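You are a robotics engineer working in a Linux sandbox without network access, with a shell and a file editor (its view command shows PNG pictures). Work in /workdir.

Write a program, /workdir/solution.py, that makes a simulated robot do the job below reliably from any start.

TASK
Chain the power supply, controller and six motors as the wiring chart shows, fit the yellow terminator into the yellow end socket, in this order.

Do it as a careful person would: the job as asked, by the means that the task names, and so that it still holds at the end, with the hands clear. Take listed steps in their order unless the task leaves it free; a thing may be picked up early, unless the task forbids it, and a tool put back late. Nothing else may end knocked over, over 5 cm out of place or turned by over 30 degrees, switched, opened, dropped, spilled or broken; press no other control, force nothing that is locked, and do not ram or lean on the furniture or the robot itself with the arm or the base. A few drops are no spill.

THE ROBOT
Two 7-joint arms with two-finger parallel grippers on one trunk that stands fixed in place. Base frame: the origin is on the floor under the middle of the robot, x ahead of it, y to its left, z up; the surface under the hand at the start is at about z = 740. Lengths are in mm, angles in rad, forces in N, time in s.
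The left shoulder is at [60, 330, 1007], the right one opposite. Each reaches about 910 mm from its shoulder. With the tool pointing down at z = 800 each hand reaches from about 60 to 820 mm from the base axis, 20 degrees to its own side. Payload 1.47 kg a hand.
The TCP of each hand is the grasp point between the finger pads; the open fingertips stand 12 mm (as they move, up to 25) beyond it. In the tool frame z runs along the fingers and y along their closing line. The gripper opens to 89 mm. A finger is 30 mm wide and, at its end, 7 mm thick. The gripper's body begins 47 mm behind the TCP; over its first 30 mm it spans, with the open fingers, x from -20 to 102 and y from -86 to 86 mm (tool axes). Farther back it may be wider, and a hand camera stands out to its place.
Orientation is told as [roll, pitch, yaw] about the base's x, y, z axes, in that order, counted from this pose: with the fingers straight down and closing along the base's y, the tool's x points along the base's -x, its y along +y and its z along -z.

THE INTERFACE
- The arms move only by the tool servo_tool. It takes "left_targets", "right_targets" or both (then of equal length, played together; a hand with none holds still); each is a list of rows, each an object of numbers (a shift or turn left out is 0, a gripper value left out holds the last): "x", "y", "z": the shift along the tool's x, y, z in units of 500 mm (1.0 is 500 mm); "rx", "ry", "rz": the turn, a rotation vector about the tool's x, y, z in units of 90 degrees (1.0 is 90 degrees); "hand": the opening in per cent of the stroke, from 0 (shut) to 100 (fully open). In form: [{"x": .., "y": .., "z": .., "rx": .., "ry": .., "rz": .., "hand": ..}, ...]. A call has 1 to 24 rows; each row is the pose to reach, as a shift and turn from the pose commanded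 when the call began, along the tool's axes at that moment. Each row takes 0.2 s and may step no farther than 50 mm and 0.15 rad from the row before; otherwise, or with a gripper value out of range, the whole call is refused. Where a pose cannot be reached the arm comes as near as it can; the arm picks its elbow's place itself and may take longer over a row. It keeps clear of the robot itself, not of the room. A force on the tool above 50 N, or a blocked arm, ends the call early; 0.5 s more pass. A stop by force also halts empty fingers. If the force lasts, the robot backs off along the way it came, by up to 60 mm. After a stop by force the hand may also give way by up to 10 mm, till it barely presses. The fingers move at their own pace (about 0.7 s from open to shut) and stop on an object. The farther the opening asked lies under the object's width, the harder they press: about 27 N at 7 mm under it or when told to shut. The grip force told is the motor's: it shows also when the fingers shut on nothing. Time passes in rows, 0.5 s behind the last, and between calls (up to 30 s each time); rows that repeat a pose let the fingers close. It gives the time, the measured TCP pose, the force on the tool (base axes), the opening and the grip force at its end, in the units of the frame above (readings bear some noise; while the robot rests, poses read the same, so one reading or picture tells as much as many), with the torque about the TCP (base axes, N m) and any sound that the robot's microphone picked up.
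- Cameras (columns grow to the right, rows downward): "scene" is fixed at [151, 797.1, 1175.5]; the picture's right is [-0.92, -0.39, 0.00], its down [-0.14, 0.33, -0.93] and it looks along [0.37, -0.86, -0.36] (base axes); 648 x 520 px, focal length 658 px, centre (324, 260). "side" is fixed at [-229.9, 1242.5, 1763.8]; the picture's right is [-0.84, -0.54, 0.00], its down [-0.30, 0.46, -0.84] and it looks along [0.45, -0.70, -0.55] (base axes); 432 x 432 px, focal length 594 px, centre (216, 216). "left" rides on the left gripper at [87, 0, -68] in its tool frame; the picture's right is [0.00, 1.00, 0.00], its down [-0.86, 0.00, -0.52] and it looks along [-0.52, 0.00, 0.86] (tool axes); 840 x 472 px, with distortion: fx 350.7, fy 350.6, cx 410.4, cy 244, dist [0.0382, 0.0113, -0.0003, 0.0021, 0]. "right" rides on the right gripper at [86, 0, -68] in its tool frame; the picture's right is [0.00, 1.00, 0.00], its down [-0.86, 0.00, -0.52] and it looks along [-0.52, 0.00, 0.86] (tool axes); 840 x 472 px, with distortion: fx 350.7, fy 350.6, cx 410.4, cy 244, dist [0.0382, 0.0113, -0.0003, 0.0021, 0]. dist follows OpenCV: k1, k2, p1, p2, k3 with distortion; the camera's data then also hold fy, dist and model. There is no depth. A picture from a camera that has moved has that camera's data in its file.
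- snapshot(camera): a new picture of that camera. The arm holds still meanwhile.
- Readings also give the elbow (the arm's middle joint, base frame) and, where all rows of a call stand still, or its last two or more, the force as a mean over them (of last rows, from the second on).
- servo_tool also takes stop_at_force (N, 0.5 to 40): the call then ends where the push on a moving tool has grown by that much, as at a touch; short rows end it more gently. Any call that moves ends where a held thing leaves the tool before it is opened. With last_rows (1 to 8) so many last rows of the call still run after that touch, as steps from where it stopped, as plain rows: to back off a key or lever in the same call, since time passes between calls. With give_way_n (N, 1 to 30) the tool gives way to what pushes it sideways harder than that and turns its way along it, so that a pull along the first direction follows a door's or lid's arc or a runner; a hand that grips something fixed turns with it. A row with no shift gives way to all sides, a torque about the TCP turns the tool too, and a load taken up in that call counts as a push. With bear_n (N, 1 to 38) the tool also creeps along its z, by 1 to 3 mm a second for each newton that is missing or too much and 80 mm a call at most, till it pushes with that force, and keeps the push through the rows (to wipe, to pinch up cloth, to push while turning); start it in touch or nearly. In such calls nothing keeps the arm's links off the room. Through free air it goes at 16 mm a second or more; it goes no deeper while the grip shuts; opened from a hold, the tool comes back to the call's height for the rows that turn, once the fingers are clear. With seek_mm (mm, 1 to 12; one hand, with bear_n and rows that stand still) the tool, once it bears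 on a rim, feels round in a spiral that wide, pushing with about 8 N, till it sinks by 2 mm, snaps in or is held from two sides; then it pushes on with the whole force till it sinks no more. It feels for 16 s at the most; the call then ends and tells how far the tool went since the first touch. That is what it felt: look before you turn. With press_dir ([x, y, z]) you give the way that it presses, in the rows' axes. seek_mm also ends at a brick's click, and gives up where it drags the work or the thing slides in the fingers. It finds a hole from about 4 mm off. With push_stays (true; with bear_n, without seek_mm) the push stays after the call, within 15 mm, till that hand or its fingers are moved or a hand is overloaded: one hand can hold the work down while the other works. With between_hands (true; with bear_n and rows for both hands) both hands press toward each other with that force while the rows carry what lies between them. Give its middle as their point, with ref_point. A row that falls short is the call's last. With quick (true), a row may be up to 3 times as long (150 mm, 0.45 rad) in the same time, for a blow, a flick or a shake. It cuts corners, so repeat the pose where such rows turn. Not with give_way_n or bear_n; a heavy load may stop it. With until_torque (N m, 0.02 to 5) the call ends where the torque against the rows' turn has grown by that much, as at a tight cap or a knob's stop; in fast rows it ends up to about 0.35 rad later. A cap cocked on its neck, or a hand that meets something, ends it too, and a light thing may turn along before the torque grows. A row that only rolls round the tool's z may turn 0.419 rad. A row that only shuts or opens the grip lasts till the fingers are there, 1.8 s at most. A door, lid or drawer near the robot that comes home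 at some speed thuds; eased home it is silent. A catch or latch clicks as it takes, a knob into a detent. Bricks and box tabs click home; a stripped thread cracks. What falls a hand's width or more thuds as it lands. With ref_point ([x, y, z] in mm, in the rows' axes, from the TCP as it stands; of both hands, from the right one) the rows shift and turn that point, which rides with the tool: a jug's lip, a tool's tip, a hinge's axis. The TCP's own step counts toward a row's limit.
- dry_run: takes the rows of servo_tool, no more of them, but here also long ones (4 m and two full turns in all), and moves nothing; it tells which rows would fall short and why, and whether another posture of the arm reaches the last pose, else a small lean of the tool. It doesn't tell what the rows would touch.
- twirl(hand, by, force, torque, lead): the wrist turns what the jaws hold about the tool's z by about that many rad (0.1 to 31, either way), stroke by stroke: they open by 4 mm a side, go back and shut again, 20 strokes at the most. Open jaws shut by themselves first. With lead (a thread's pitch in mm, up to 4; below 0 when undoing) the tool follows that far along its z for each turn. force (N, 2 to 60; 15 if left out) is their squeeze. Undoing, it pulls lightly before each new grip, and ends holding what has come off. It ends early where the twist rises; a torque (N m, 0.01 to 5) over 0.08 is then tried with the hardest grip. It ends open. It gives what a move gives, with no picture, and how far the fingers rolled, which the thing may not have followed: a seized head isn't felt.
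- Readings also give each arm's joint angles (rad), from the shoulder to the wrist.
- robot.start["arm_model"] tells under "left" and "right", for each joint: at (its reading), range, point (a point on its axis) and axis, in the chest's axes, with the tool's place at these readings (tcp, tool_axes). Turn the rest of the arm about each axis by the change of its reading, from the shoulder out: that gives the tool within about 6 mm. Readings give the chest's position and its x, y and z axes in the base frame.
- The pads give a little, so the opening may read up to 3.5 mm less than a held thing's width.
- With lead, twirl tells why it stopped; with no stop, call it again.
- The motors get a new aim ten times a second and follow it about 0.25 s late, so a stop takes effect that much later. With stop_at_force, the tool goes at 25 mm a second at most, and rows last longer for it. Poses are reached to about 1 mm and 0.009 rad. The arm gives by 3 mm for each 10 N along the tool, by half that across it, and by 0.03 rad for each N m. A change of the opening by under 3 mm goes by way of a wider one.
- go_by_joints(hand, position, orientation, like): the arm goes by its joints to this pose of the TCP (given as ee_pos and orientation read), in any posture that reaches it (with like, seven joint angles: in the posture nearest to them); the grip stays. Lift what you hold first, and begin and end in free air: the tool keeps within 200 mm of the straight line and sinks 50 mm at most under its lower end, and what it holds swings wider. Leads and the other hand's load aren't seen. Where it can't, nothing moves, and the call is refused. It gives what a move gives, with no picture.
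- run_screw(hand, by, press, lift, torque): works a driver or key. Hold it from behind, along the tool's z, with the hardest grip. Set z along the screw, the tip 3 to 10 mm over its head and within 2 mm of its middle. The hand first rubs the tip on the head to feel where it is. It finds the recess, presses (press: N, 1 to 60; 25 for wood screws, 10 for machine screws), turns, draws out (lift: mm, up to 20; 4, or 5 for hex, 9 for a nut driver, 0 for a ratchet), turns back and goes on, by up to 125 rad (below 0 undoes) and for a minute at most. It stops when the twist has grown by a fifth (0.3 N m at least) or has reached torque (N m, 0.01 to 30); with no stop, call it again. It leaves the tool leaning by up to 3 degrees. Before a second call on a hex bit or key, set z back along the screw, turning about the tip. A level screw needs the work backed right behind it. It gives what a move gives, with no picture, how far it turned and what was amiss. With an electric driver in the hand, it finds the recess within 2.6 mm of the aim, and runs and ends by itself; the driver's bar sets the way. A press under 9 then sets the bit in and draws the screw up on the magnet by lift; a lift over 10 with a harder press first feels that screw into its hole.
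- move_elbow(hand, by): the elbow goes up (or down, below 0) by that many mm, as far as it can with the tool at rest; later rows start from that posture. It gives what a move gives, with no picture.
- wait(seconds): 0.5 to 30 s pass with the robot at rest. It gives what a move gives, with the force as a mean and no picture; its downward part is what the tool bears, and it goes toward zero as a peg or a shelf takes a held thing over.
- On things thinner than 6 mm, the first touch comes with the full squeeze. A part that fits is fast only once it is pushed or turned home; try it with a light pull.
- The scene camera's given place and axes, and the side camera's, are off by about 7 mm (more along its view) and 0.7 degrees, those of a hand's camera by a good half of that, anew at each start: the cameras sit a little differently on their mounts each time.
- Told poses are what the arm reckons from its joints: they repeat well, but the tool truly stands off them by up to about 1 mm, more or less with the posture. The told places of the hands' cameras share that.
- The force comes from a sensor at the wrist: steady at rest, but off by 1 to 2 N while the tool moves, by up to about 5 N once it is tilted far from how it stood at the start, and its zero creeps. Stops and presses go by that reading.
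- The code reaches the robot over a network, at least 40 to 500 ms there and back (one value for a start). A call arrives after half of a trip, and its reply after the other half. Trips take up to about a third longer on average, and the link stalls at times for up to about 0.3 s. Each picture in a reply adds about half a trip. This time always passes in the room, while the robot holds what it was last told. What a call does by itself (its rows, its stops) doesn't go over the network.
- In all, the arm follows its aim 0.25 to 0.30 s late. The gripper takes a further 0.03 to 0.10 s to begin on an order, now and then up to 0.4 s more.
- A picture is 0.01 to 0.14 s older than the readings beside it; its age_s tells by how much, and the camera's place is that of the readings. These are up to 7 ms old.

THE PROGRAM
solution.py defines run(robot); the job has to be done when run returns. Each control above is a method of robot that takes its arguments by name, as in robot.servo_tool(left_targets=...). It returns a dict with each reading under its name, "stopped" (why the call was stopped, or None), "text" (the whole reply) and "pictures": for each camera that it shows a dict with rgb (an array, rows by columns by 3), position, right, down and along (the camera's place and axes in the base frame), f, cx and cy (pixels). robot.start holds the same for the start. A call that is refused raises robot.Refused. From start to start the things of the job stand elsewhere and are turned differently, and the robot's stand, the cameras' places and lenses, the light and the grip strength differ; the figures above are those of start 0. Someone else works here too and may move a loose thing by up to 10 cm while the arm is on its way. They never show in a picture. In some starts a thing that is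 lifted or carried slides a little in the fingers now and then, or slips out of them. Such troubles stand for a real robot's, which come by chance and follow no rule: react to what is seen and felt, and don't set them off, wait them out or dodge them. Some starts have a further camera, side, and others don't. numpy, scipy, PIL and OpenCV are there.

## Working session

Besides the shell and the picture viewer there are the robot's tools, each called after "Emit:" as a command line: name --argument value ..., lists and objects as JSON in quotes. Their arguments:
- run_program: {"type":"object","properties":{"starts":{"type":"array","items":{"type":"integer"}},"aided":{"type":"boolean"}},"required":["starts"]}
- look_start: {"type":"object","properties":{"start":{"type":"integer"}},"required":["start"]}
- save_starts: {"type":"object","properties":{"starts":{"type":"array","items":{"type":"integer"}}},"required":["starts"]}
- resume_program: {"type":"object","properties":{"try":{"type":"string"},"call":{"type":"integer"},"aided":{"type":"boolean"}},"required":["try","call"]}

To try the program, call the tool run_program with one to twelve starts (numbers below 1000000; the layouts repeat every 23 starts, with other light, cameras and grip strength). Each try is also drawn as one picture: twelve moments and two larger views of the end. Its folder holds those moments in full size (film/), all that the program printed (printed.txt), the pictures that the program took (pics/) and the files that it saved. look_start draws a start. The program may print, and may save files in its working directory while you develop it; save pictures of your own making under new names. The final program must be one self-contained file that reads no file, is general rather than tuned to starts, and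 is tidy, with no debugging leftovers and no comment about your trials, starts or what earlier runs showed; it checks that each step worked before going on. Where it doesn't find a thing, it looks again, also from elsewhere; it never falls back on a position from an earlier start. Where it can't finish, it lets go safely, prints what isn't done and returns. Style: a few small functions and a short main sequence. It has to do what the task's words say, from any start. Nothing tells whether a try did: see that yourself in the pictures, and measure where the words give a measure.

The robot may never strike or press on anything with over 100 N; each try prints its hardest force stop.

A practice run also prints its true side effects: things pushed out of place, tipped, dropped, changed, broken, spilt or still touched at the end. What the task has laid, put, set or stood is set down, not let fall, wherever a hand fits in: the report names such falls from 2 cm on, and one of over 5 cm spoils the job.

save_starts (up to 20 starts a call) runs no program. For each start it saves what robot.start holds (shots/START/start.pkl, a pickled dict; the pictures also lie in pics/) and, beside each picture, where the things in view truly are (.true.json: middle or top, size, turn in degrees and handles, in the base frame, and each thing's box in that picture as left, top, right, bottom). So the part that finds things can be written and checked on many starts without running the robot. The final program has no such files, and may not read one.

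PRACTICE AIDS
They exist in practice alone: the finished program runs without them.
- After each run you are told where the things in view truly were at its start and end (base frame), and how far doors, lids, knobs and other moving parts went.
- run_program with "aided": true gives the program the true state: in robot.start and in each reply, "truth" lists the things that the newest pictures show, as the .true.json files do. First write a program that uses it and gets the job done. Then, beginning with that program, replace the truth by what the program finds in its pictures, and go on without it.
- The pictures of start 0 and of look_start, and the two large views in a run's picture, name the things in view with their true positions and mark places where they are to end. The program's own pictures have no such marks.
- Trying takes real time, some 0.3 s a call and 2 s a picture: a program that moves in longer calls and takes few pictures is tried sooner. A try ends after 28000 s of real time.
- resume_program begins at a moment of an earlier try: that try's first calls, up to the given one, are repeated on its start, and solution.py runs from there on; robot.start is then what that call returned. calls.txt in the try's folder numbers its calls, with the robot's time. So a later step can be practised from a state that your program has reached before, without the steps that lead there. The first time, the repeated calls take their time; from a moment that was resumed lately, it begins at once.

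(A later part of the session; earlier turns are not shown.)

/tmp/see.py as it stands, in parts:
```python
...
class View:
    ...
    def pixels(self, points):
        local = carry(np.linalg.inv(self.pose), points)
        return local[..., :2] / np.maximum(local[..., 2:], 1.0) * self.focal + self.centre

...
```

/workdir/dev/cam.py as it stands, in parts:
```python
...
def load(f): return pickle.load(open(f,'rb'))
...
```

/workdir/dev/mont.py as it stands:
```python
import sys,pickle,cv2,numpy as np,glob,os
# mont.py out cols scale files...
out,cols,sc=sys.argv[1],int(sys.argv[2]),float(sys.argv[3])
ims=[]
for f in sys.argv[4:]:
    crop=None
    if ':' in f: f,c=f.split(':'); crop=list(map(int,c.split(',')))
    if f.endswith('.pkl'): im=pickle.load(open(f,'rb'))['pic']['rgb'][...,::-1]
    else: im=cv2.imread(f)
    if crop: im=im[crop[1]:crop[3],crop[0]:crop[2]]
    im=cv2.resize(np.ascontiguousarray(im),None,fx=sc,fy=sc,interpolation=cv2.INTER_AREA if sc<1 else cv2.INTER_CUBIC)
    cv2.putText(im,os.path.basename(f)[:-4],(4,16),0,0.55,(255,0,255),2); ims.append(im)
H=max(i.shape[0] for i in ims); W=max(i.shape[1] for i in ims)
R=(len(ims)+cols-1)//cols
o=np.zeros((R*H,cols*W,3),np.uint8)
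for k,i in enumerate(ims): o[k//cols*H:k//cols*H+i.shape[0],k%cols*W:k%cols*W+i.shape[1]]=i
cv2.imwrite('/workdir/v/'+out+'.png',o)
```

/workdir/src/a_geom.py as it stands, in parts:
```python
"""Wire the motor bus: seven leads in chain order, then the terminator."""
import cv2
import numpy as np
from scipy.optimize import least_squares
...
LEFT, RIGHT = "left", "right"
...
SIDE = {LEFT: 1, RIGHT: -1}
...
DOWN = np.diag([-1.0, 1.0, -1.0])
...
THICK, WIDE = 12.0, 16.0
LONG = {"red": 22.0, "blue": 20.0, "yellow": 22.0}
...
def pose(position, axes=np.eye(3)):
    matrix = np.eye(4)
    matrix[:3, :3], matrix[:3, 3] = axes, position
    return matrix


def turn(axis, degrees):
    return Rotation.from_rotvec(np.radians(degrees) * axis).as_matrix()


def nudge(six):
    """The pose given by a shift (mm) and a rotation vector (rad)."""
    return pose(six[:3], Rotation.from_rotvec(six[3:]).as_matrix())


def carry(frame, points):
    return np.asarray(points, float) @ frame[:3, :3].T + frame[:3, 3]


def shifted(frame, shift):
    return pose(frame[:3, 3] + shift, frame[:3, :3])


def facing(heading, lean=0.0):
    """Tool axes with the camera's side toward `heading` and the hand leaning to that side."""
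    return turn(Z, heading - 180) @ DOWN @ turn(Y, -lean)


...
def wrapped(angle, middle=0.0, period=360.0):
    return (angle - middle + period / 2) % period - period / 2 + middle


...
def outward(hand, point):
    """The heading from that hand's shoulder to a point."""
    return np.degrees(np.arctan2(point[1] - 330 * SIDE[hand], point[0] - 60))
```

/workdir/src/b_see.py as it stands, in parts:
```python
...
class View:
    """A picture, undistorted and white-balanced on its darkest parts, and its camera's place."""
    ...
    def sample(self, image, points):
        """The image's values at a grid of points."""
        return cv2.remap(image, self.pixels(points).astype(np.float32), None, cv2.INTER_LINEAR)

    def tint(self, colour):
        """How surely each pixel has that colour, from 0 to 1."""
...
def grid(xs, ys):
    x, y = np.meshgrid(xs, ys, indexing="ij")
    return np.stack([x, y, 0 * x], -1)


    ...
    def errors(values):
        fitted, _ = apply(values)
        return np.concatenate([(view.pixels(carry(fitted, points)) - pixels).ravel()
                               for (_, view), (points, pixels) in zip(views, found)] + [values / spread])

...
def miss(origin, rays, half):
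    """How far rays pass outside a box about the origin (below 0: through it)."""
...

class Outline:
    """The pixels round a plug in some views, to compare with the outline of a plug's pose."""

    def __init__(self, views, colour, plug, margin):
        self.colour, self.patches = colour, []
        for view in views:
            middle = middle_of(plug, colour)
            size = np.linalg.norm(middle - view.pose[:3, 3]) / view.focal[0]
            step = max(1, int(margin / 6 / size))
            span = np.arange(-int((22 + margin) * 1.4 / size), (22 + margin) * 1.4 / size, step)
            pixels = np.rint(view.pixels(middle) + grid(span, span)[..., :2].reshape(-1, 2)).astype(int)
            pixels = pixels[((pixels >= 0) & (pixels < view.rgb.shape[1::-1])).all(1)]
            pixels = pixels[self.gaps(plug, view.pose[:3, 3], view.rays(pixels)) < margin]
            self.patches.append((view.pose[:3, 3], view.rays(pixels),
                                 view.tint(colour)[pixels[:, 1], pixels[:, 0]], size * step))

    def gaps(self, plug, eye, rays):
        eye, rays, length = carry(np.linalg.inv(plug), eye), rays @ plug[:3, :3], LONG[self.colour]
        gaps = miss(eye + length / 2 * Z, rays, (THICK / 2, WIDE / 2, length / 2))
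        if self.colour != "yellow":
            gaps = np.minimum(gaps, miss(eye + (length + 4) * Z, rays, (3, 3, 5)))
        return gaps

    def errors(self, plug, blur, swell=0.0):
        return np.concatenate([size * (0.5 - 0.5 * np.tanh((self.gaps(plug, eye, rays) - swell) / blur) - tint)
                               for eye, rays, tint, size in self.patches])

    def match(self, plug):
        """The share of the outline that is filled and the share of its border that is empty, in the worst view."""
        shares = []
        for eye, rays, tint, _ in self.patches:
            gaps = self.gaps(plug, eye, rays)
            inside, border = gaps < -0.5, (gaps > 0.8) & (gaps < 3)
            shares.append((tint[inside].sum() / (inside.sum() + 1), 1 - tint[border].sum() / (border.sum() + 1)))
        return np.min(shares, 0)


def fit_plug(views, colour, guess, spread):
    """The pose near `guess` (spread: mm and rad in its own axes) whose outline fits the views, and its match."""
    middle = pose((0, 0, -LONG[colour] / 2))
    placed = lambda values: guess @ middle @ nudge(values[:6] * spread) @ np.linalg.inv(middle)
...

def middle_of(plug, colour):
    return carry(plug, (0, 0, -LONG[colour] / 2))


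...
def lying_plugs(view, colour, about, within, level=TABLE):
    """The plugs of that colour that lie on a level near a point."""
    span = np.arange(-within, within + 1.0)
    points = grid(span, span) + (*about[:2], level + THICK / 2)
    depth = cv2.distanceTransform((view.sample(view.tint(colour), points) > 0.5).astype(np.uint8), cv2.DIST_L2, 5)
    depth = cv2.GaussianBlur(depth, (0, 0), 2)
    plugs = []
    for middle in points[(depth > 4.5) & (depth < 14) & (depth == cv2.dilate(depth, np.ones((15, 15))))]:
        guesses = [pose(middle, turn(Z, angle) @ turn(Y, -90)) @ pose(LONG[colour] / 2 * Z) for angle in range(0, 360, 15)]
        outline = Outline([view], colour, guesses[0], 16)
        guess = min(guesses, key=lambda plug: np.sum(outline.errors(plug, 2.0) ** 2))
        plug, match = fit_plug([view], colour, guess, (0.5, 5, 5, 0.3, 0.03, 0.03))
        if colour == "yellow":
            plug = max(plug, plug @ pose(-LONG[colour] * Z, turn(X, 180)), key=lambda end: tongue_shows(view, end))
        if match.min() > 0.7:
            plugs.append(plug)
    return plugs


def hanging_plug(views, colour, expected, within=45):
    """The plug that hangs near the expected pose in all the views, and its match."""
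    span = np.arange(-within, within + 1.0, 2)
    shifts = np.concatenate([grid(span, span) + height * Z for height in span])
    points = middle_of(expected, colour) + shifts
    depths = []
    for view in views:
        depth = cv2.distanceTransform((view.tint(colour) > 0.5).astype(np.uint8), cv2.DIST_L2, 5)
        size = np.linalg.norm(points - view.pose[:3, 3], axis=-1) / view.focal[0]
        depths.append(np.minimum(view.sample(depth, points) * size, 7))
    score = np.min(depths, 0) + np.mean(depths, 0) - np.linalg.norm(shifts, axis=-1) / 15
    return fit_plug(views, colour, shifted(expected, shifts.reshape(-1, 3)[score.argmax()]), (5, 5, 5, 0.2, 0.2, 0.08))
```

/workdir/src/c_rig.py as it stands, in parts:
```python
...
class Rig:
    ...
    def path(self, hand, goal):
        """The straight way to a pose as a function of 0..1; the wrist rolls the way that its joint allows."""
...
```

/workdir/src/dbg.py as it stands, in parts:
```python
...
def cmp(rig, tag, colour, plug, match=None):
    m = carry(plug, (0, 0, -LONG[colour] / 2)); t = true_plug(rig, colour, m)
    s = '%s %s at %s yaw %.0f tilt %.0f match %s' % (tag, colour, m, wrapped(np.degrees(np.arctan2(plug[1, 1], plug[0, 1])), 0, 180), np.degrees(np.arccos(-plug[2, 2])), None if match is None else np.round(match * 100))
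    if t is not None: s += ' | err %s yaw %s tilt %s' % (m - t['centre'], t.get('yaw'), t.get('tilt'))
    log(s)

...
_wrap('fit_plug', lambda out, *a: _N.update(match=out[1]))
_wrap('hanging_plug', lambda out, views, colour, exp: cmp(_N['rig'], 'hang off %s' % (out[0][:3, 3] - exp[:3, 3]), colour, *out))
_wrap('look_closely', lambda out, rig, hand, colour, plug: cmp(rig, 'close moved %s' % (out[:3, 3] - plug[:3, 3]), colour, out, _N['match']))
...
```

```bash
cd /workdir/dev; cat > kin.py <<'E'
import pickle,numpy as np,sys
sys.path.insert(0,'/workdir/src')
from a_geom import *
from scipy.optimize import least_squares
np.set_printoptions(precision=1,suppress=True,linewidth=170)
s=pickle.load(open('/workdir/shots/0/start.pkl','rb'))
M=s['arm_model']; CH=np.array([0,0,1006.9])
def fk(h,q):
    m=M[h]; T=np.eye(4); pts=[]
    for p,a,q0,qq in zip(m['point'],m['axis'],m['at'],q):
        p=np.array(p); pts.append(carry(T,p)+CH)
        R=Rotation.from_rotvec(np.array(a)/np.linalg.norm(a)*(qq-q0)).as_matrix()
        T=T@pose(p-R@p,R)
    E=T@pose(m['tcp'],np.array(m['tool_axes']).T); E[:3,3]+=CH
    return E,np.array(pts)
def err(h,q,G):
    E,_=fk(h,q); D=np.linalg.inv(G)@E
    return np.r_[D[:3,3],200*Rotation.from_matrix(D[:3,:3]).as_rotvec()]
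def top(h,G,q0,w=0.3):
    lo,hi=np.array(M[h]['range']).T
    r=least_squares(lambda q:np.r_[err(h,q,G),w*0.05*(fk(h,q)[1][3][2]-1320)],np.clip(q0,lo+.01,hi-.01),bounds=(lo,hi),max_nfev=60)
    return r.x,np.linalg.norm(r.fun[:6])
def sols(h,G,n=6):
    out=[]
    az=-SIDE[h]*np.radians(outward(h,G[:3,3]))
    for q5,q6,q7 in ((0,1,0),(0,1,-2),(0,1,2),(1.5,.6,0),(-1.5,.6,0),(1.5,.6,-2),(-1.5,.6,-2),(1.5,.6,2),(-1.5,.6,2),(0,-.4,-2),(0,-.4,2)):
        q,e=top(h,G,np.array([az,-.2,0,2.3,q5,q6,q7]))
        if e<2 and not any(np.abs(q[3:]-o[3:]).max()<.3 for o in out): out.append(q)
    return out
if __name__=='__main__':
    for x in (250,335,385,485):
      for y in (230,100,0,-120,-270):
        G=pose((x,y,810),facing(180,35))
        print(x,y,*[str(q) for q in sols(LEFT,G)])
E
time python3 kin.py
```

```text
250 230 [ 0.5 -0.3  1.2  3.2  2.1 -0.4  2.8]
250 100 [ 1.1 -0.3 -0.   3.  -1.3  0.6 -0.9] [-1.2 -0.2  2.8  2.7  2.  -0.6  2.7]
250 0 [ 0.8 -0.   0.4  2.6 -1.1  0.6 -0.9] [ 1.5  0.4  0.1  2.3  2.1 -0.8  2.5]
250 -120 [ 1.4  0.3 -0.   2.2 -1.   0.7 -1. ] [ 1.5  0.7  0.1  1.7  2.3 -0.9  2.2]
250 -270 [ 1.5  0.7 -0.   1.6 -0.8  0.9 -1.2]
335 230 [ 0.3 -0.4 -0.   3.  -2.1  0.2 -0.9] [ 0.9 -0.1  0.1  3.2  1.1 -0.6  3. ] [-0.5 -0.4  1.2  2.8  3.1 -0.   0.9]
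335 100 [ 0.8 -0.1  0.   2.8 -1.5  0.4 -0.9] [ 1.2  0.2  0.1  2.7  1.7 -0.6  2.7]
335 0 [ 1.1  0.1 -0.1  2.5 -1.3  0.5 -1. ] [ 1.3  0.4  0.1  2.2  2.  -0.7  2.4]
335 -120 [ 1.2  0.4 -0.   2.2 -1.   0.6 -1.1] [ 1.3  0.7  0.1  1.6  2.2 -0.9  2. ]
335 -270 [ 1.3  0.7 -0.   1.5 -0.8  0.8 -1.3]
385 230 [ 0.2 -0.2  0.   2.8 -2.2  0.1 -0.8] [-0.  -0.   0.8  3.   0.8 -0.5  3. ] [-0.8 -0.3  1.4  2.7  3.1 -0.   0.7]
385 100 [ 0.7 -0.  -0.   2.7 -1.6  0.4 -1. ] [ 1.1  0.2  0.   2.6  1.6 -0.5  2.6]
385 0 [ 0.9  0.2 -0.   2.4 -1.3  0.5 -1.1] [ 1.2  0.5  0.1  2.2  1.9 -0.6  2.2]
385 -120 [ 1.1  0.4 -0.   2.1 -1.1  0.6 -1.2] [ 1.2  0.8  0.1  1.5  2.2 -0.8  1.9]
385 -270 [ 1.2  0.8 -0.   1.5 -0.8  0.8 -1.4]
485 230 [-0.1  0.1  0.3  2.5 -2.2  0.1 -0.9] [ 0.8  0.2 -0.3  2.8  0.6 -0.4  3. ] [ 1.3  0.3 -0.9  2.3  3.1 -0.   0.5]
485 100 [ 0.5  0.2  0.   2.4 -1.6  0.3 -1.1] [ 0.9  0.4  0.   2.3  1.6 -0.5  2.3]
485 0 [ 0.7  0.3 -0.   2.2 -1.3  0.4 -1.2] [ 0.9  0.6  0.1  1.9  2.  -0.6  1.9]
485 -120 [ 0.9  0.5 -0.   1.9 -1.   0.5 -1.4] [ 1.   0.9  0.1  1.2  2.3 -0.9  1.6]
485 -270 [ 1.1  0.9 -0.1  1.2 -0.7  0.8 -1.6]
real	0m16.544s
user	0m16.616s
sys	0m0.052s
```

```bash
cd /workdir/src; cat e7.py; for s in 15 12 19; do echo == $s; cut -c1-250 ../runs/009_start$s/printed.txt | head -30; done
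```

```text
def run(robot):
    rig = Rig(robot)
    t=time.process_time()
    survey(rig)
    log('board', rig.board[:3,3], heading_of(rig.board)-180, time.process_time()-t)
    for h in OTHER: log(h, rig.mount[h][:3,3], Rotation.from_matrix(rig.mount[h][:3,:3]).as_rotvec(degrees=True))
    for h, y in ((LEFT, 170), (RIGHT, -474)):
        rig.move({h: rig.on_board(-40, y, 280, 0, -15)})
        v = rig.look(h)
        for col in ('red','blue','yellow'):
            for p, m in lying_plugs(v, col, carry(rig.board,(-40,y,0)), 220): cmp(rig, 'lying', col, p, m)
    def tr(tag, g, **k):
        try: rig.move(g, **k)
        except Setback as e: log('FAIL', tag, e); print('FAIL', tag, e)
    SX=-180; SY=-152
    tr('a', {LEFT: rig.on_board(SX, SY+45, 215, 270)}, opening=15)
    tr('b', {RIGHT: rig.on_board(SX, SY-100, 140, 270, 35)}, opening=15)
    tr('c', {RIGHT: rig.on_board(SX, SY-20, 15, 270, 35)}); rig.look(LEFT); rig.look(RIGHT); robot.snapshot(camera='scene')
    tr('d', {LEFT: rig.on_board(SX, SY+130, 100, 270, -30)})
    tr('d2', {LEFT: rig.on_board(SX, SY+130, 10, 270, -30)}); robot.snapshot(camera='scene')
    tr('e', {LEFT: rig.on_board(SX, SY+230, 150, 180, 35)})
    tr('f', {RIGHT: rig.on_board(SX, SY-45, 180, 270)})
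    tr('g', {LEFT: rig.on_board(SX-70, SY+50, 30, 180, 35)})
    tr('h', {LEFT: rig.on_board(SX-20, SY, 15, 180, 35)}); rig.look(LEFT); rig.look(RIGHT); robot.snapshot(camera='scene')
    tr('i', {RIGHT: rig.on_board(SX+125, SY-10, 130, 270, 35)})
    for col, a, b in CHAIN:
        (x,y),(u,w) = SOCKETS[a], SOCKETS[b]
        tr(a+' top', {RIGHT: rig.on_board(x, y-110, 160, 270, 35), LEFT: rig.on_board(x-145, y-125, 160, 180, 35)})
        tr(a, {RIGHT: rig.on_board(x, y-20, 45, 270, 35), LEFT: rig.on_board(x-145, y-35, 55, 180, 35)})
        tr(a+' off', {RIGHT: rig.on_board(x, y-160, 245, 270, 35)})
        tr(b, {LEFT: rig.on_board(u-20, w, 45, 180, 35)})
        tr(b+' off', {LEFT: rig.on_board(u-110, w, 160, 180, 35)})
== 15
FAIL 5 IN top a move was cut short: out of reach
FAIL 5 IN a move was cut short: out of reach
FAIL 6 IN a move was cut short: out of reach
FAIL 5 OUT off a move was cut short: out of reach
== 12
Traceback (most recent call last):
  File "solution.py", line 415, in run
    survey(rig)
    ~~~~~~^^^^^
  File "solution.py", line 372, in survey
    rig.board, rig.mount = calibrate(views, rig.board)
                           ~~~~~~~~~^^^^^^^^^^^^^^^^^^
  File "solution.py", line 183, in calibrate
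    raise Setback("the sockets could not be made out")
<run_path>.Setback: the sockets could not be made out
== 19
FAIL g a move was cut short: out of reach
FAIL h a move was cut short: out of reach
```

```bash
cd /workdir/dev; ls ../runs/011_start15/film ../runs/011_start19/film; python3 mont.py out 3 0.9 ../shots/15/pics/*side.png ../runs/011_start15/film/11*.png ../runs/011_start19/film/11*.png 2>&1 | tail -1; ls ../shots/15/ ../shots/15/pics
```

```text
../runs/011_start15/film:
00_0s.png
01_18s.png
02_39s.png
03_56s.png
04_77s.png
05_88s.png
06_108s.png
07_122s.png
08_145s.png
09_163s.png
10_195s.png
11_214s.png

../runs/011_start19/film:
00_0s.png
01_24s.png
02_43s.png
03_59s.png
04_77s.png
05_93s.png
06_112s.png
07_126s.png
08_152s.png
09_180s.png
10_201s.png
11_228s.png
../shots/15/:
pics
start.pkl

../shots/15/pics:
000_left.json
000_left.png
000_left.true.json
000_right.json
000_right.png
000_right.true.json
000_scene.json
000_scene.png
000_scene.true.json
000_side.json
000_side.png
000_side.true.json
```

```bash
cd /workdir/dev; python3 - <<'E'
import json,glob,pickle,numpy as np
for n in range(23):
    T={}
    for f in glob.glob('/workdir/shots/%d/pics/*.true.json'%n):
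        d=json.load(open(f))
        L=d if isinstance(d,list) else d.get('things',d)
        for t in L:
            T[(t['name'],str(t.get('centre') or t.get('top')))]=t
    s=pickle.load(open('/workdir/shots/%d/start.pkl'%n,'rb'))
    if n==0: print(sorted(set(k[0] for k in T)))
    y=[(k[0][:10],k[1],t.get('yaw')) for k,t in T.items() if 'yellow' in k[0]]
    print(n,s['chest position'],s['arm_model']['left']['point'][0],y)
E
```

```text
['blue lead', 'blue plug', 'red lead', 'red plug']
0 [-0.0, 0.0, 1006.9] [60.0, 330.0, 0.0] []
1 [-0.2, -0.0, 1007.2] [60.0, 330.0, 0.0] []
2 [-0.1, -0.2, 1006.9] [60.0, 330.0, 0.0] []
3 [-0.1, -0.0, 1007.1] [60.0, 330.0, 0.0] []
4 [0.0, -0.0, 1007.0] [60.0, 330.0, 0.0] []
5 [0.1, 0.1, 1007.1] [60.0, 330.0, 0.0] []
6 [0.0, -0.0, 1006.9] [60.0, 330.0, 0.0] []
7 [0.1, 0.0, 1007.0] [60.0, 330.0, 0.0] []
8 [0.0, -0.0, 1007.0] [60.0, 330.0, 0.0] []
9 [-0.0, -0.0, 1007.0] [60.0, 330.0, 0.0] []
10 [0.1, 0.1, 1007.0] [60.0, 330.0, 0.0] []
11 [0.0, -0.1, 1007.0] [60.0, 330.0, 0.0] []
12 [-0.1, 0.1, 1007.1] [60.0, 330.0, 0.0] []
13 [0.0, 0.1, 1007.1] [60.0, 330.0, 0.0] []
14 [-0.1, 0.2, 1007.0] [60.0, 330.0, 0.0] []
15 [0.1, 0.1, 1007.2] [60.0, 330.0, 0.0] []
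16 [-0.0, 0.1, 1007.1] [60.0, 330.0, 0.0] []
17 [0.0, -0.0, 1007.0] [60.0, 330.0, 0.0] []
18 [0.0, -0.0, 1007.0] [60.0, 330.0, 0.0] []
19 [-0.1, -0.0, 1006.9] [60.0, 330.0, 0.0] []
20 [0.1, 0.0, 1006.8] [60.0, 330.0, 0.0] []
21 [-0.1, -0.2, 1006.9] [60.0, 330.0, 0.0] []
22 [-0.0, -0.0, 1006.9] [60.0, 330.0, 0.0] []
```

```bash
cd /workdir/dev; grep -h -i "yellow" ../runs/00[89]_start*/log.txt | cut -c1-120 | head -30; python3 - <<'E'
import pickle,numpy as np,cv2,sys
sys.path.insert(0,'/workdir/src')
from a_geom import *
exec(open('/workdir/src/b_see.py').read())
ims=[]
for n in (15,1,12,19,17,5):
    s=pickle.load(open('/workdir/shots/%d/start.pkl'%n,'rb'))
    ims.append(s['pictures']['right']['rgb'][...,::-1])
cv2.imwrite('/workdir/v/out.png',cv2.resize(np.vstack([np.hstack(ims[:3]),np.hstack(ims[3:])]),None,fx=.7,fy=.7,interpolation=cv2.INTER_AREA))
E
```

```text
lying yellow at [ 326.7 -389.3  745.5] yaw 89 tilt 88 match [ 58. 100.]
lying yellow at [ 500.  -512.8  745.6] yaw 75 tilt 84 match [ 67. 100.]
lying yellow at [ 564.4 -300.9  745.6] yaw -88 tilt 95 match [ 76. 100.]
```

View /workdir/v/out.png

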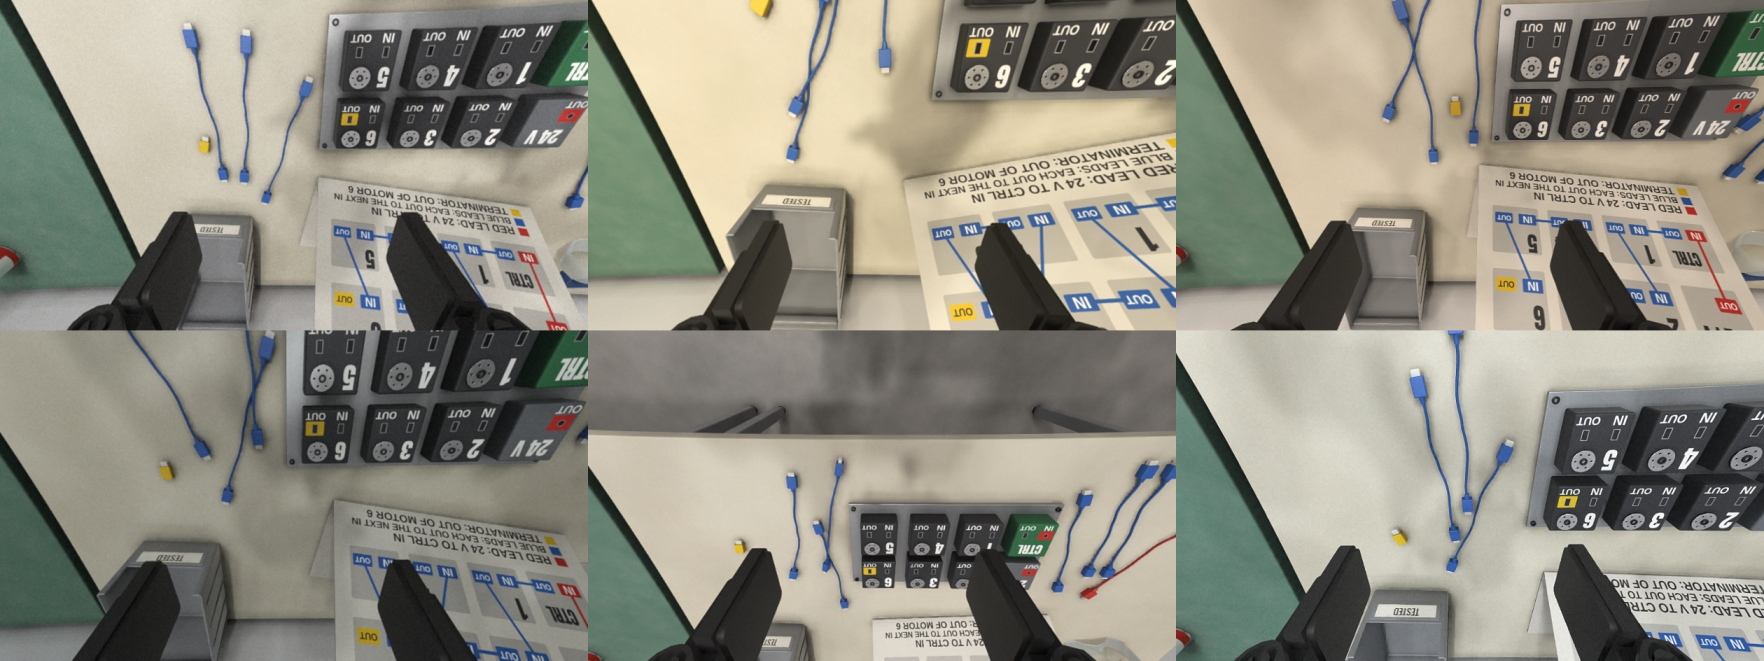

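```bash
cd /workdir/src; python3 - <<'E'
s=open('b_see.py').read()
i=s.index('def hanging_plug')
s=s[:i]+'''def hanging_plug(views, colour, expected, within=70):
    """The plug that hangs near the expected pose in all the views, however it is twisted, and its match."""
    span = np.arange(-within, within + 1.0, 2)
    shifts = np.concatenate([grid(span, span) + height * Z for height in span[span > -46]])
    points = middle_of(expected, colour) + shifts
    depths = []
    for view in views:
        depth = cv2.distanceTransform((view.tint(colour) > 0.5).astype(np.uint8), cv2.DIST_L2, 5)
        size = np.linalg.norm(points - view.pose[:3, 3], axis=-1) / view.focal[0]
        depths.append(np.minimum(view.sample(depth, points) * size, 7))
    score = np.min(depths, 0) + np.mean(depths, 0) - np.linalg.norm(shifts, axis=-1) / 25
    guess = shifted(expected, shifts.reshape(-1, 3)[score.argmax()])
    fits = [fit_plug(views, colour, guess @ pose((0, 0, 0), turn(Z, twist)), (5, 5, 5, 0.25, 0.25, 0.3))
            for twist in (0, -45, 45, 90)]
    outline = Outline(views, colour, guess, 10)
    return min(fits, key=lambda fit: np.sum(outline.errors(fit[0], 0.7) ** 2))


'''
open('b_see.py','w').write(s)
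E
cat a_geom.py b_see.py > /tmp/see.py; cd ../dev; cat > t_hang.py <<'E'
import sys,pickle,glob,re,time
sys.path.insert(0,'/tmp')
from see import *
import see
np.set_printoptions(precision=1,suppress=True,linewidth=170)
for run in sys.argv[1:]:
    L=open(run+'/log.txt').read().split('\n')
    for i,l in enumerate(L):
        if l.startswith('hang off'):
            a,b=L[i-2].split()[1],L[i-1].split()[1]
            D=[pickle.load(open('%s/%s.pkl'%(run,n),'rb')) for n in (a,b)]
            V=[View(d['pic'],d['mount']) for d in D]
            col='red' if ' red ' in l else 'blue'
            f=lambda s:np.array(s.split(),float)
            m=re.findall(r'\[([^\]]*)\]',l); mid=f(m[1])-f(m[0])
            exp=pose(mid-LONG[col]/2*Z,DOWN@turn(Z,90))
            t=time.process_time()
            p,match=hanging_plug(V,col,exp)
            print(run[-12:],a,middle_of(p,col),'yaw %.0f tilt %.0f'%(wrapped(np.degrees(np.arctan2(p[1,1],p[0,1])),0,180),np.degrees(np.arccos(-p[2,2]))),p[:2,2]*57,np.round(match*100),'%.1fs'%(time.process_time()-t),'|',l[l.index(' at '):])
E
python3 t_hang.py ../runs/011_start0 ../runs/011_start17 ../runs/011_start19
```

```text
s/011_start0 009r [305.7 -37.5 773.8] yaw -3 tilt 2 [0.3 1.6] [96. 92.] 0.8s |  at [305.7 -37.5 773.8] yaw -3 tilt 2 match [96. 92.] | err [-0.3  0.5  2.8] yaw 177.0 tilt 2
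s/011_start0 012l [304.7 -32.7 776.5] yaw 9 tilt 10 [-1.  -9.9] [95. 96.] 0.8s |  at [305.1 -33.2 776.8] yaw -5 tilt 12 match [94. 96.] | err [0.1 0.8 2.8] yaw -178.0 tilt 12
s/011_start0 016l [292.2 -49.3 772.4] yaw 4 tilt 17 [16.4 -3. ] [93. 95.] 0.8s |  at [292.1 -49.3 772.5] yaw 3 tilt 17 match [93. 95.] | err [-0.9  0.7  3.5] yaw -176.0 tilt 16
/011_start17 009r [504.1 -36.4 774.9] yaw -5 tilt 3 [1.  2.4] [98. 94.] 0.8s |  at [504.1 -36.5 774.9] yaw -4 tilt 3 match [99. 94.] | err [-0.9  0.5  1.9] yaw 175.0 tilt 2
/011_start17 012l [503.6 -35.8 773.7] yaw 8 tilt 13 [ -2.1 -12.7] [88. 96.] 0.7s |  at [503.9 -36.2 773.9] yaw -6 tilt 14 match [88. 96.] | err [-0.1 -0.2  1.9] yaw 180.0 tilt 14
/011_start17 021l [506.  -30.  774.8] yaw -7 tilt 4 [ 2.1 -3.1] [98. 94.] 0.7s |  at [506.  -30.  774.9] yaw -5 tilt 4 match [98. 94.] | err [ -40.  -179.    28.9] yaw -81.0 tilt 90
/011_start17 024r [476.7 -74.8 779.9] yaw 2 tilt 6 [-1.9 -6. ] [72. 92.] 1.0s |  at [476.7 -74.8 780. ] yaw 1 tilt 6 match [72. 92.] | err [ -69.3 -223.8   34. ] yaw -81.0 tilt 90
/011_start17 026r [476.3 -71.4 778.9] yaw -2 tilt 8 [-5.6  5.3] [87. 94.] 0.9s |  at [476.3 -71.4 778.9] yaw -2 tilt 8 match [86. 94.] | err [ -69.7 -220.4   32.9] yaw -81.0 tilt 90
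/011_start17 028r [475.6 -71.8 779. ] yaw 2 tilt 8 [-5.5  5.6] [87. 93.] 1.0s |  at [475.6 -71.8 779. ] yaw 1 tilt 8 match [87. 93.] | err [ -70.4 -220.8   33. ] yaw -81.0 tilt 90
/011_start17 030r [475.3 -70.8 778.3] yaw 2 tilt 8 [-5.5  5.6] [86. 93.] 1.0s |  at [475.3 -70.8 778.3] yaw 1 tilt 8 match [86. 94.] | err [ -70.7 -219.8   32.3] yaw -81.0 tilt 90
/011_start17 032r [476.  -71.4 778.4] yaw 69 tilt 9 [-6.7  5.6] [87. 96.] 0.9s |  at [476.3 -71.7 778.5] yaw 0 tilt 9 match [87. 93.] | err [ -69.7 -220.7   32.5] yaw -81.0 tilt 90
/011_start19 009r [308.   39.3 774.4] yaw 1 tilt 2 [1.1 1.1] [95. 93.] 0.9s |  at [308.   39.3 774.4] yaw 1 tilt 2 match [95. 93.] | err [-1.   1.3  2.4] yaw 178.0 tilt 2
/011_start19 012l [304.9  41.1 775.6] yaw -5 tilt 17 [  1.9 -16.3] [95. 96.] 0.8s |  at [304.9  41.1 775.6] yaw -4 tilt 17 match [96. 96.] | err [-0.1  1.1  2.6] yaw -178.0 tilt 15
```

```bash
cd /workdir/dev; cat > t_ov.py <<'E'
import sys,pickle,glob,re,time
sys.path.insert(0,'/tmp')
from see import *
np.set_printoptions(precision=1,suppress=True,linewidth=170)
def crop(v,p,col,R=24,S=260,draw=True):
    m=middle_of(p,col); c=v.pixels(m); r=R*v.focal[0]/np.linalg.norm(m-v.pose[:3,3]); k=S/2/r
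    A=np.array([[k,0,S/2-k*c[0]],[0,k,S/2-k*c[1]]])
    im=cv2.warpAffine(np.clip(v.rgb*1.3,0,255).astype(np.uint8)[...,::-1].copy(),A,(S,S),flags=cv2.INTER_CUBIC)
    P=np.array([(x,y,z) for x in(-6,6) for y in(-8,8) for z in(0,-LONG[col])],float)
    q=(v.pixels(carry(p,P))-c)*k+S/2
    if draw:
      for i in range(8):
        for b in(1,2,4):
            if i&b==0: cv2.line(im,tuple(np.int32(q[i])),tuple(np.int32(q[i|b])),(0,255,255),1)
    return im
if __name__=='__main__':
  rows=[]
  for run,a,b,mid,col in (('011_start17','024r','025l',(476.7,-74.8,780),'blue'),('011_start17','026r','027l',(476.3,-71.4,779),'blue'),('011_start0','012l','013r',(305,-33,776.8),'red'),('011_start17','021l','022r',(506,-30,775),'blue')):
    D=[pickle.load(open('../runs/%s/%s.pkl'%(run,n),'rb')) for n in (a,b)]
    V=[View(d['pic'],d['mount']) for d in D]
    g=pose(np.array(mid)-LONG[col]/2*Z,DOWN@turn(Z,90))
    o=Outline(V,col,g,10)
    res=[]
    for tw in range(0,180,15):
        p,m=fit_plug(V,col,g@pose((0,0,0),turn(Z,tw)),(5,5,5,.25,.25,.01))
        res.append((np.sum(o.errors(p,.7)**2),tw,p))
    print([int(r[0]) for r in res])
    p=min(res,key=lambda r:r[0])[2]
    rows.append(np.hstack([crop(v,p,col,draw=d) for v in V for d in (0,1)]))
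  cv2.imwrite('/workdir/v/out.png',np.vstack(rows))
E
python3 t_ov.py
```

```text
[202, 230, 239, 235, 215, 258, 233, 214, 233, 249, 229, 205]
[174, 200, 211, 199, 192, 232, 211, 183, 191, 209, 198, 180]
[78, 131, 219, 254, 232, 180, 171, 194, 236, 251, 206, 115]
[149, 160, 249, 296, 279, 254, 229, 277, 284, 268, 236, 183]
```

View /workdir/v/out.png

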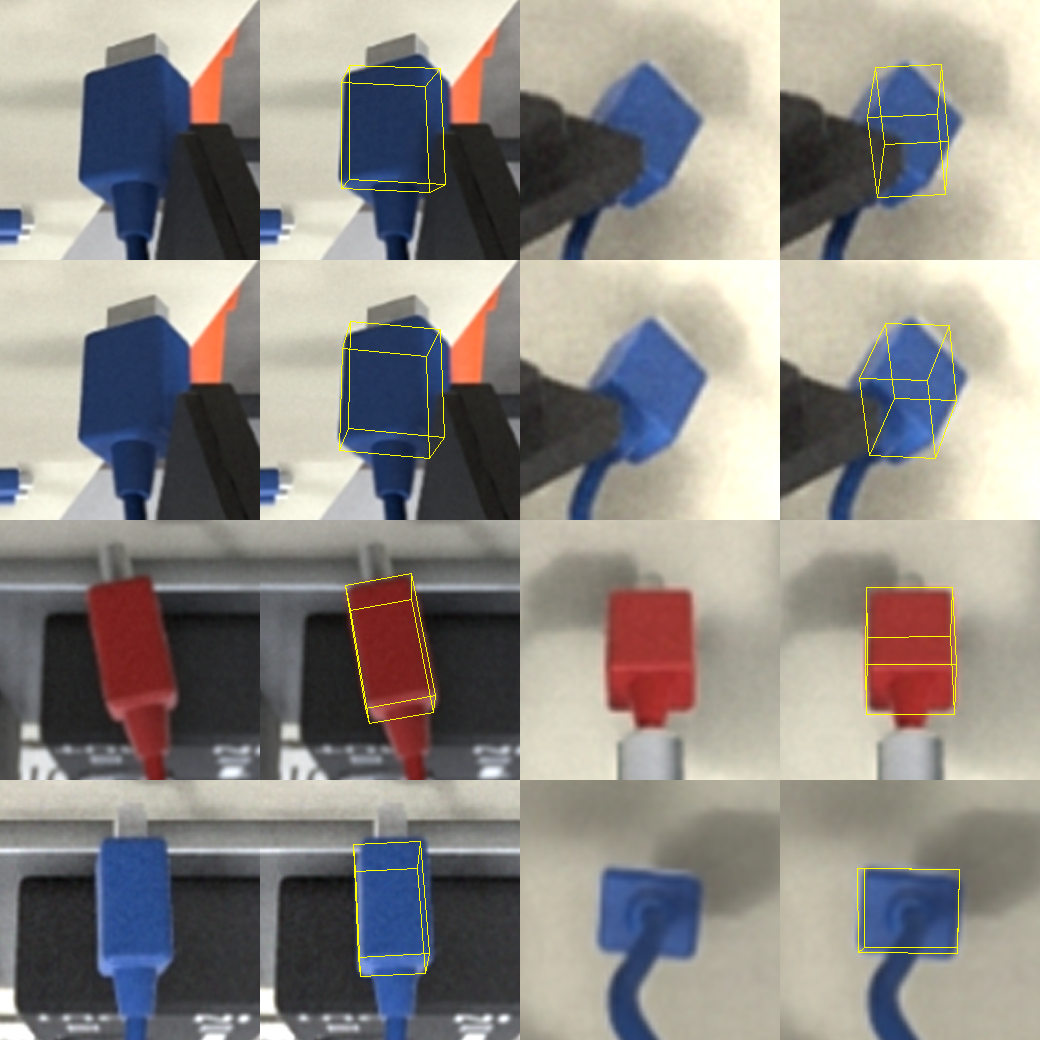

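```bash
cd /workdir/src; python3 - <<'E'
s=open('b_see.py').read()
i=s.index('class Outline'); j=s.index('def middle_of')
s=s[:i]+'''class Outline:
    """The pixels round a plug in a view, to compare with the outline of a plug's pose."""

    def __init__(self, view, colour, plug, margin):
        self.colour, self.eye = colour, view.pose[:3, 3]
        middle = middle_of(plug, colour)
        size = np.linalg.norm(middle - self.eye) / view.focal[0]
        step = max(1, int(margin / 6 / size))
        span = np.arange(-int((22 + margin) * 1.4 / size), (22 + margin) * 1.4 / size, step)
        pixels = np.rint(view.pixels(middle) + grid(span, span)[..., :2].reshape(-1, 2)).astype(int)
        pixels = pixels[((pixels >= 0) & (pixels < view.rgb.shape[1::-1])).all(1)]
        self.rays = view.rays(pixels)
        near = self.gaps(plug) < margin
        self.rays, self.tint = self.rays[near], view.tint(colour)[pixels[near, 1], pixels[near, 0]]
        self.size = size * step

    def gaps(self, plug):
        eye, rays, length = carry(np.linalg.inv(plug), self.eye), self.rays @ plug[:3, :3], LONG[self.colour]
        gaps = miss(eye + length / 2 * Z, rays, (THICK / 2, WIDE / 2, length / 2))
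        if self.colour != "yellow":
            gaps = np.minimum(gaps, miss(eye + (length + 4) * Z, rays, (3, 3, 5)))
        return gaps

    def errors(self, plug, blur, swell=0.0):
        return self.size * (0.5 - 0.5 * np.tanh((self.gaps(plug) - swell) / blur) - self.tint)

    def match(self, plug):
        """The lesser of two shares: how much of the outline is filled and how much of its border is empty."""
        gaps = self.gaps(plug)
        inside, border = gaps < -0.5, (gaps > 0.8) & (gaps < 3)
        return min(self.tint[inside].sum() / (inside.sum() + 1), 1 - self.tint[border].sum() / (border.sum() + 1))


Fit = namedtuple("Fit", "plug match misfit")


def fit_plug(views, colour, guess, spread):
    """The pose near `guess` (spread: mm and rad in its own axes) that fits the views; a second may be a little off."""
    def placed(values):
        plug = guess @ middle @ nudge(values[:6] * spread) @ np.linalg.inv(middle)
        return plug, shifted(plug, values[7:] / 2)

    def errors(values):
        return np.concatenate([outline.errors(plug, blur, values[6] / 5)
                               for outline, plug in zip(outlines, placed(values))] + [values])

    middle, values = pose((0, 0, -LONG[colour] / 2)), np.zeros(10)
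    for margin, blur in ((7, 1.5), (3, 0.6)):
        outlines = [Outline(view, colour, plug, margin) for view, plug in zip(views, placed(values))]
        result = least_squares(errors, values, max_nfev=15)
        values = result.x
    return Fit(placed(values)[0], min(map(Outline.match, outlines, placed(values))), result.cost)


'''+s[j:]
s=s.replace('''        outline = Outline([view], colour, guesses[0], 16)''','''        outline = Outline(view, colour, guesses[0], 16)''')
s=s.replace('''        plug, match = fit_plug([view], colour, guess, (0.5''','''        plug, match, _ = fit_plug([view], colour, guess, (0.5''').replace('match.min() > 0.7','match > 0.7')
s=s.replace('''    fits = [fit_plug(views, colour, guess @ pose((0, 0, 0), turn(Z, twist)), (5, 5, 5, 0.25, 0.25, 0.3))
            for twist in (0, -45, 45, 90)]
    outline = Outline(views, colour, guess, 10)
    return min(fits, key=lambda fit: np.sum(outline.errors(fit[0], 0.7) ** 2))
''','''    fits = [fit_plug(views, colour, guess @ pose((0, 0, 0), turn(Z, twist)), (5, 5, 5, 0.25, 0.25, 0.15))
            for twist in range(-60, 91, 30)]
    return min(fits, key=lambda fit: fit.misfit)
''').replace("however it is twisted, and its match.","however it is twisted.")
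open('b_see.py','w').write(s)
s=open('a_geom.py').read()
s=s.replace('import cv2\n','from collections import namedtuple\n\nimport cv2\n')
open('a_geom.py','w').write(s)
E
cat a_geom.py b_see.py > /tmp/see.py; cd ../dev; sed -i 's/p,match=hanging/p,match,_=hanging/' t_hang.py; python3 t_hang.py ../runs/011_start0 ../runs/011_start17 ../runs/011_start19 | cut -c1-200
sed -i 's/p,m=fit_plug/p,m,c=fit_plug/; s/res.append((np.sum(o.errors(p,.7)\*\*2)/res.append((c/; s/o=Outline(V,col,g,10)/pass/' t_ov.py; python3 t_ov.py
```

```text
s/011_start0 009r [305.7 -37.5 773.8] yaw -3 tilt 2 [1.  1.6] 92.0 1.7s |  at [305.7 -37.5 773.8] yaw -3 tilt 2 match [96. 92.] | err [-0.3  0.5  2.8] yaw 177.0 tilt 2
s/011_start0 012l [304.7 -32.6 776.8] yaw 8 tilt 10 [-0.8 -9.6] 95.0 1.6s |  at [305.1 -33.2 776.8] yaw -5 tilt 12 match [94. 96.] | err [0.1 0.8 2.8] yaw -178.0 tilt 12
s/011_start0 016l [292.2 -49.2 772.5] yaw 3 tilt 17 [16.  -2.8] 94.0 1.7s |  at [292.1 -49.3 772.5] yaw 3 tilt 17 match [93. 95.] | err [-0.9  0.7  3.5] yaw -176.0 tilt 16
/011_start17 009r [504.  -36.4 774.9] yaw -4 tilt 3 [1.  2.8] 94.0 1.6s |  at [504.1 -36.5 774.9] yaw -4 tilt 3 match [99. 94.] | err [-0.9  0.5  1.9] yaw 175.0 tilt 2
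/011_start17 012l [504.  -36.1 774.2] yaw -5 tilt 14 [  0.9 -13.6] 90.0 1.6s |  at [503.9 -36.2 773.9] yaw -6 tilt 14 match [88. 96.] | err [-0.1 -0.2  1.9] yaw 180.0 tilt 14
/011_start17 021l [506.  -29.7 774.7] yaw -6 tilt 4 [ 2.1 -2.9] 94.0 1.5s |  at [506.  -30.  774.9] yaw -5 tilt 4 match [98. 94.] | err [ -40.  -179.    28.9] yaw -81.0 tilt 90
/011_start17 024r [476.7 -75.  779.9] yaw 2 tilt 8 [-1.6 -7.4] 73.0 2.1s |  at [476.7 -74.8 780. ] yaw 1 tilt 6 match [72. 92.] | err [ -69.3 -223.8   34. ] yaw -81.0 tilt 90
/011_start17 026r [475.7 -71.8 778.7] yaw 30 tilt 6 [-5.9  2. ] 82.0 2.0s |  at [476.3 -71.4 778.9] yaw -2 tilt 8 match [86. 94.] | err [ -69.7 -220.4   32.9] yaw -81.0 tilt 90
/011_start17 028r [474.8 -72.1 778.7] yaw 32 tilt 6 [-5.5  2.9] 86.0 2.0s |  at [475.6 -71.8 779. ] yaw 1 tilt 8 match [87. 93.] | err [ -70.4 -220.8   33. ] yaw -81.0 tilt 90
/011_start17 030r [474.6 -71.  778.1] yaw 33 tilt 6 [-5.3  2.6] 85.0 2.0s |  at [475.3 -70.8 778.3] yaw 1 tilt 8 match [86. 94.] | err [ -70.7 -219.8   32.3] yaw -81.0 tilt 90
/011_start17 032r [475.6 -71.9 778.3] yaw 35 tilt 7 [-6.2  3.4] 86.0 2.0s |  at [476.3 -71.7 778.5] yaw 0 tilt 9 match [87. 93.] | err [ -69.7 -220.7   32.5] yaw -81.0 tilt 90
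/011_start19 009r [308.   39.3 774.3] yaw 1 tilt 2 [0.9 1.4] 93.0 1.7s |  at [308.   39.3 774.4] yaw 1 tilt 2 match [95. 93.] | err [-1.   1.3  2.4] yaw 178.0 tilt 2
/011_start19 012l [304.9  41.1 775.7] yaw -4 tilt 16 [  1.5 -16. ] 96.0 1.9s |  at [304.9  41.1 775.6] yaw -4 tilt 17 match [96. 96.] | err [-0.1  1.1  2.6] yaw -178.0 tilt 15
[76, 85, 86, 85, 80, 102, 99, 82, 82, 83, 80, 78]
[57, 67, 65, 60, 64, 84, 79, 62, 57, 56, 56, 59]
[24, 32, 65, 81, 76, 69, 60, 69, 78, 80, 62, 28]
[35, 39, 78, 99, 100, 82, 69, 93, 103, 101, 83, 53]
```

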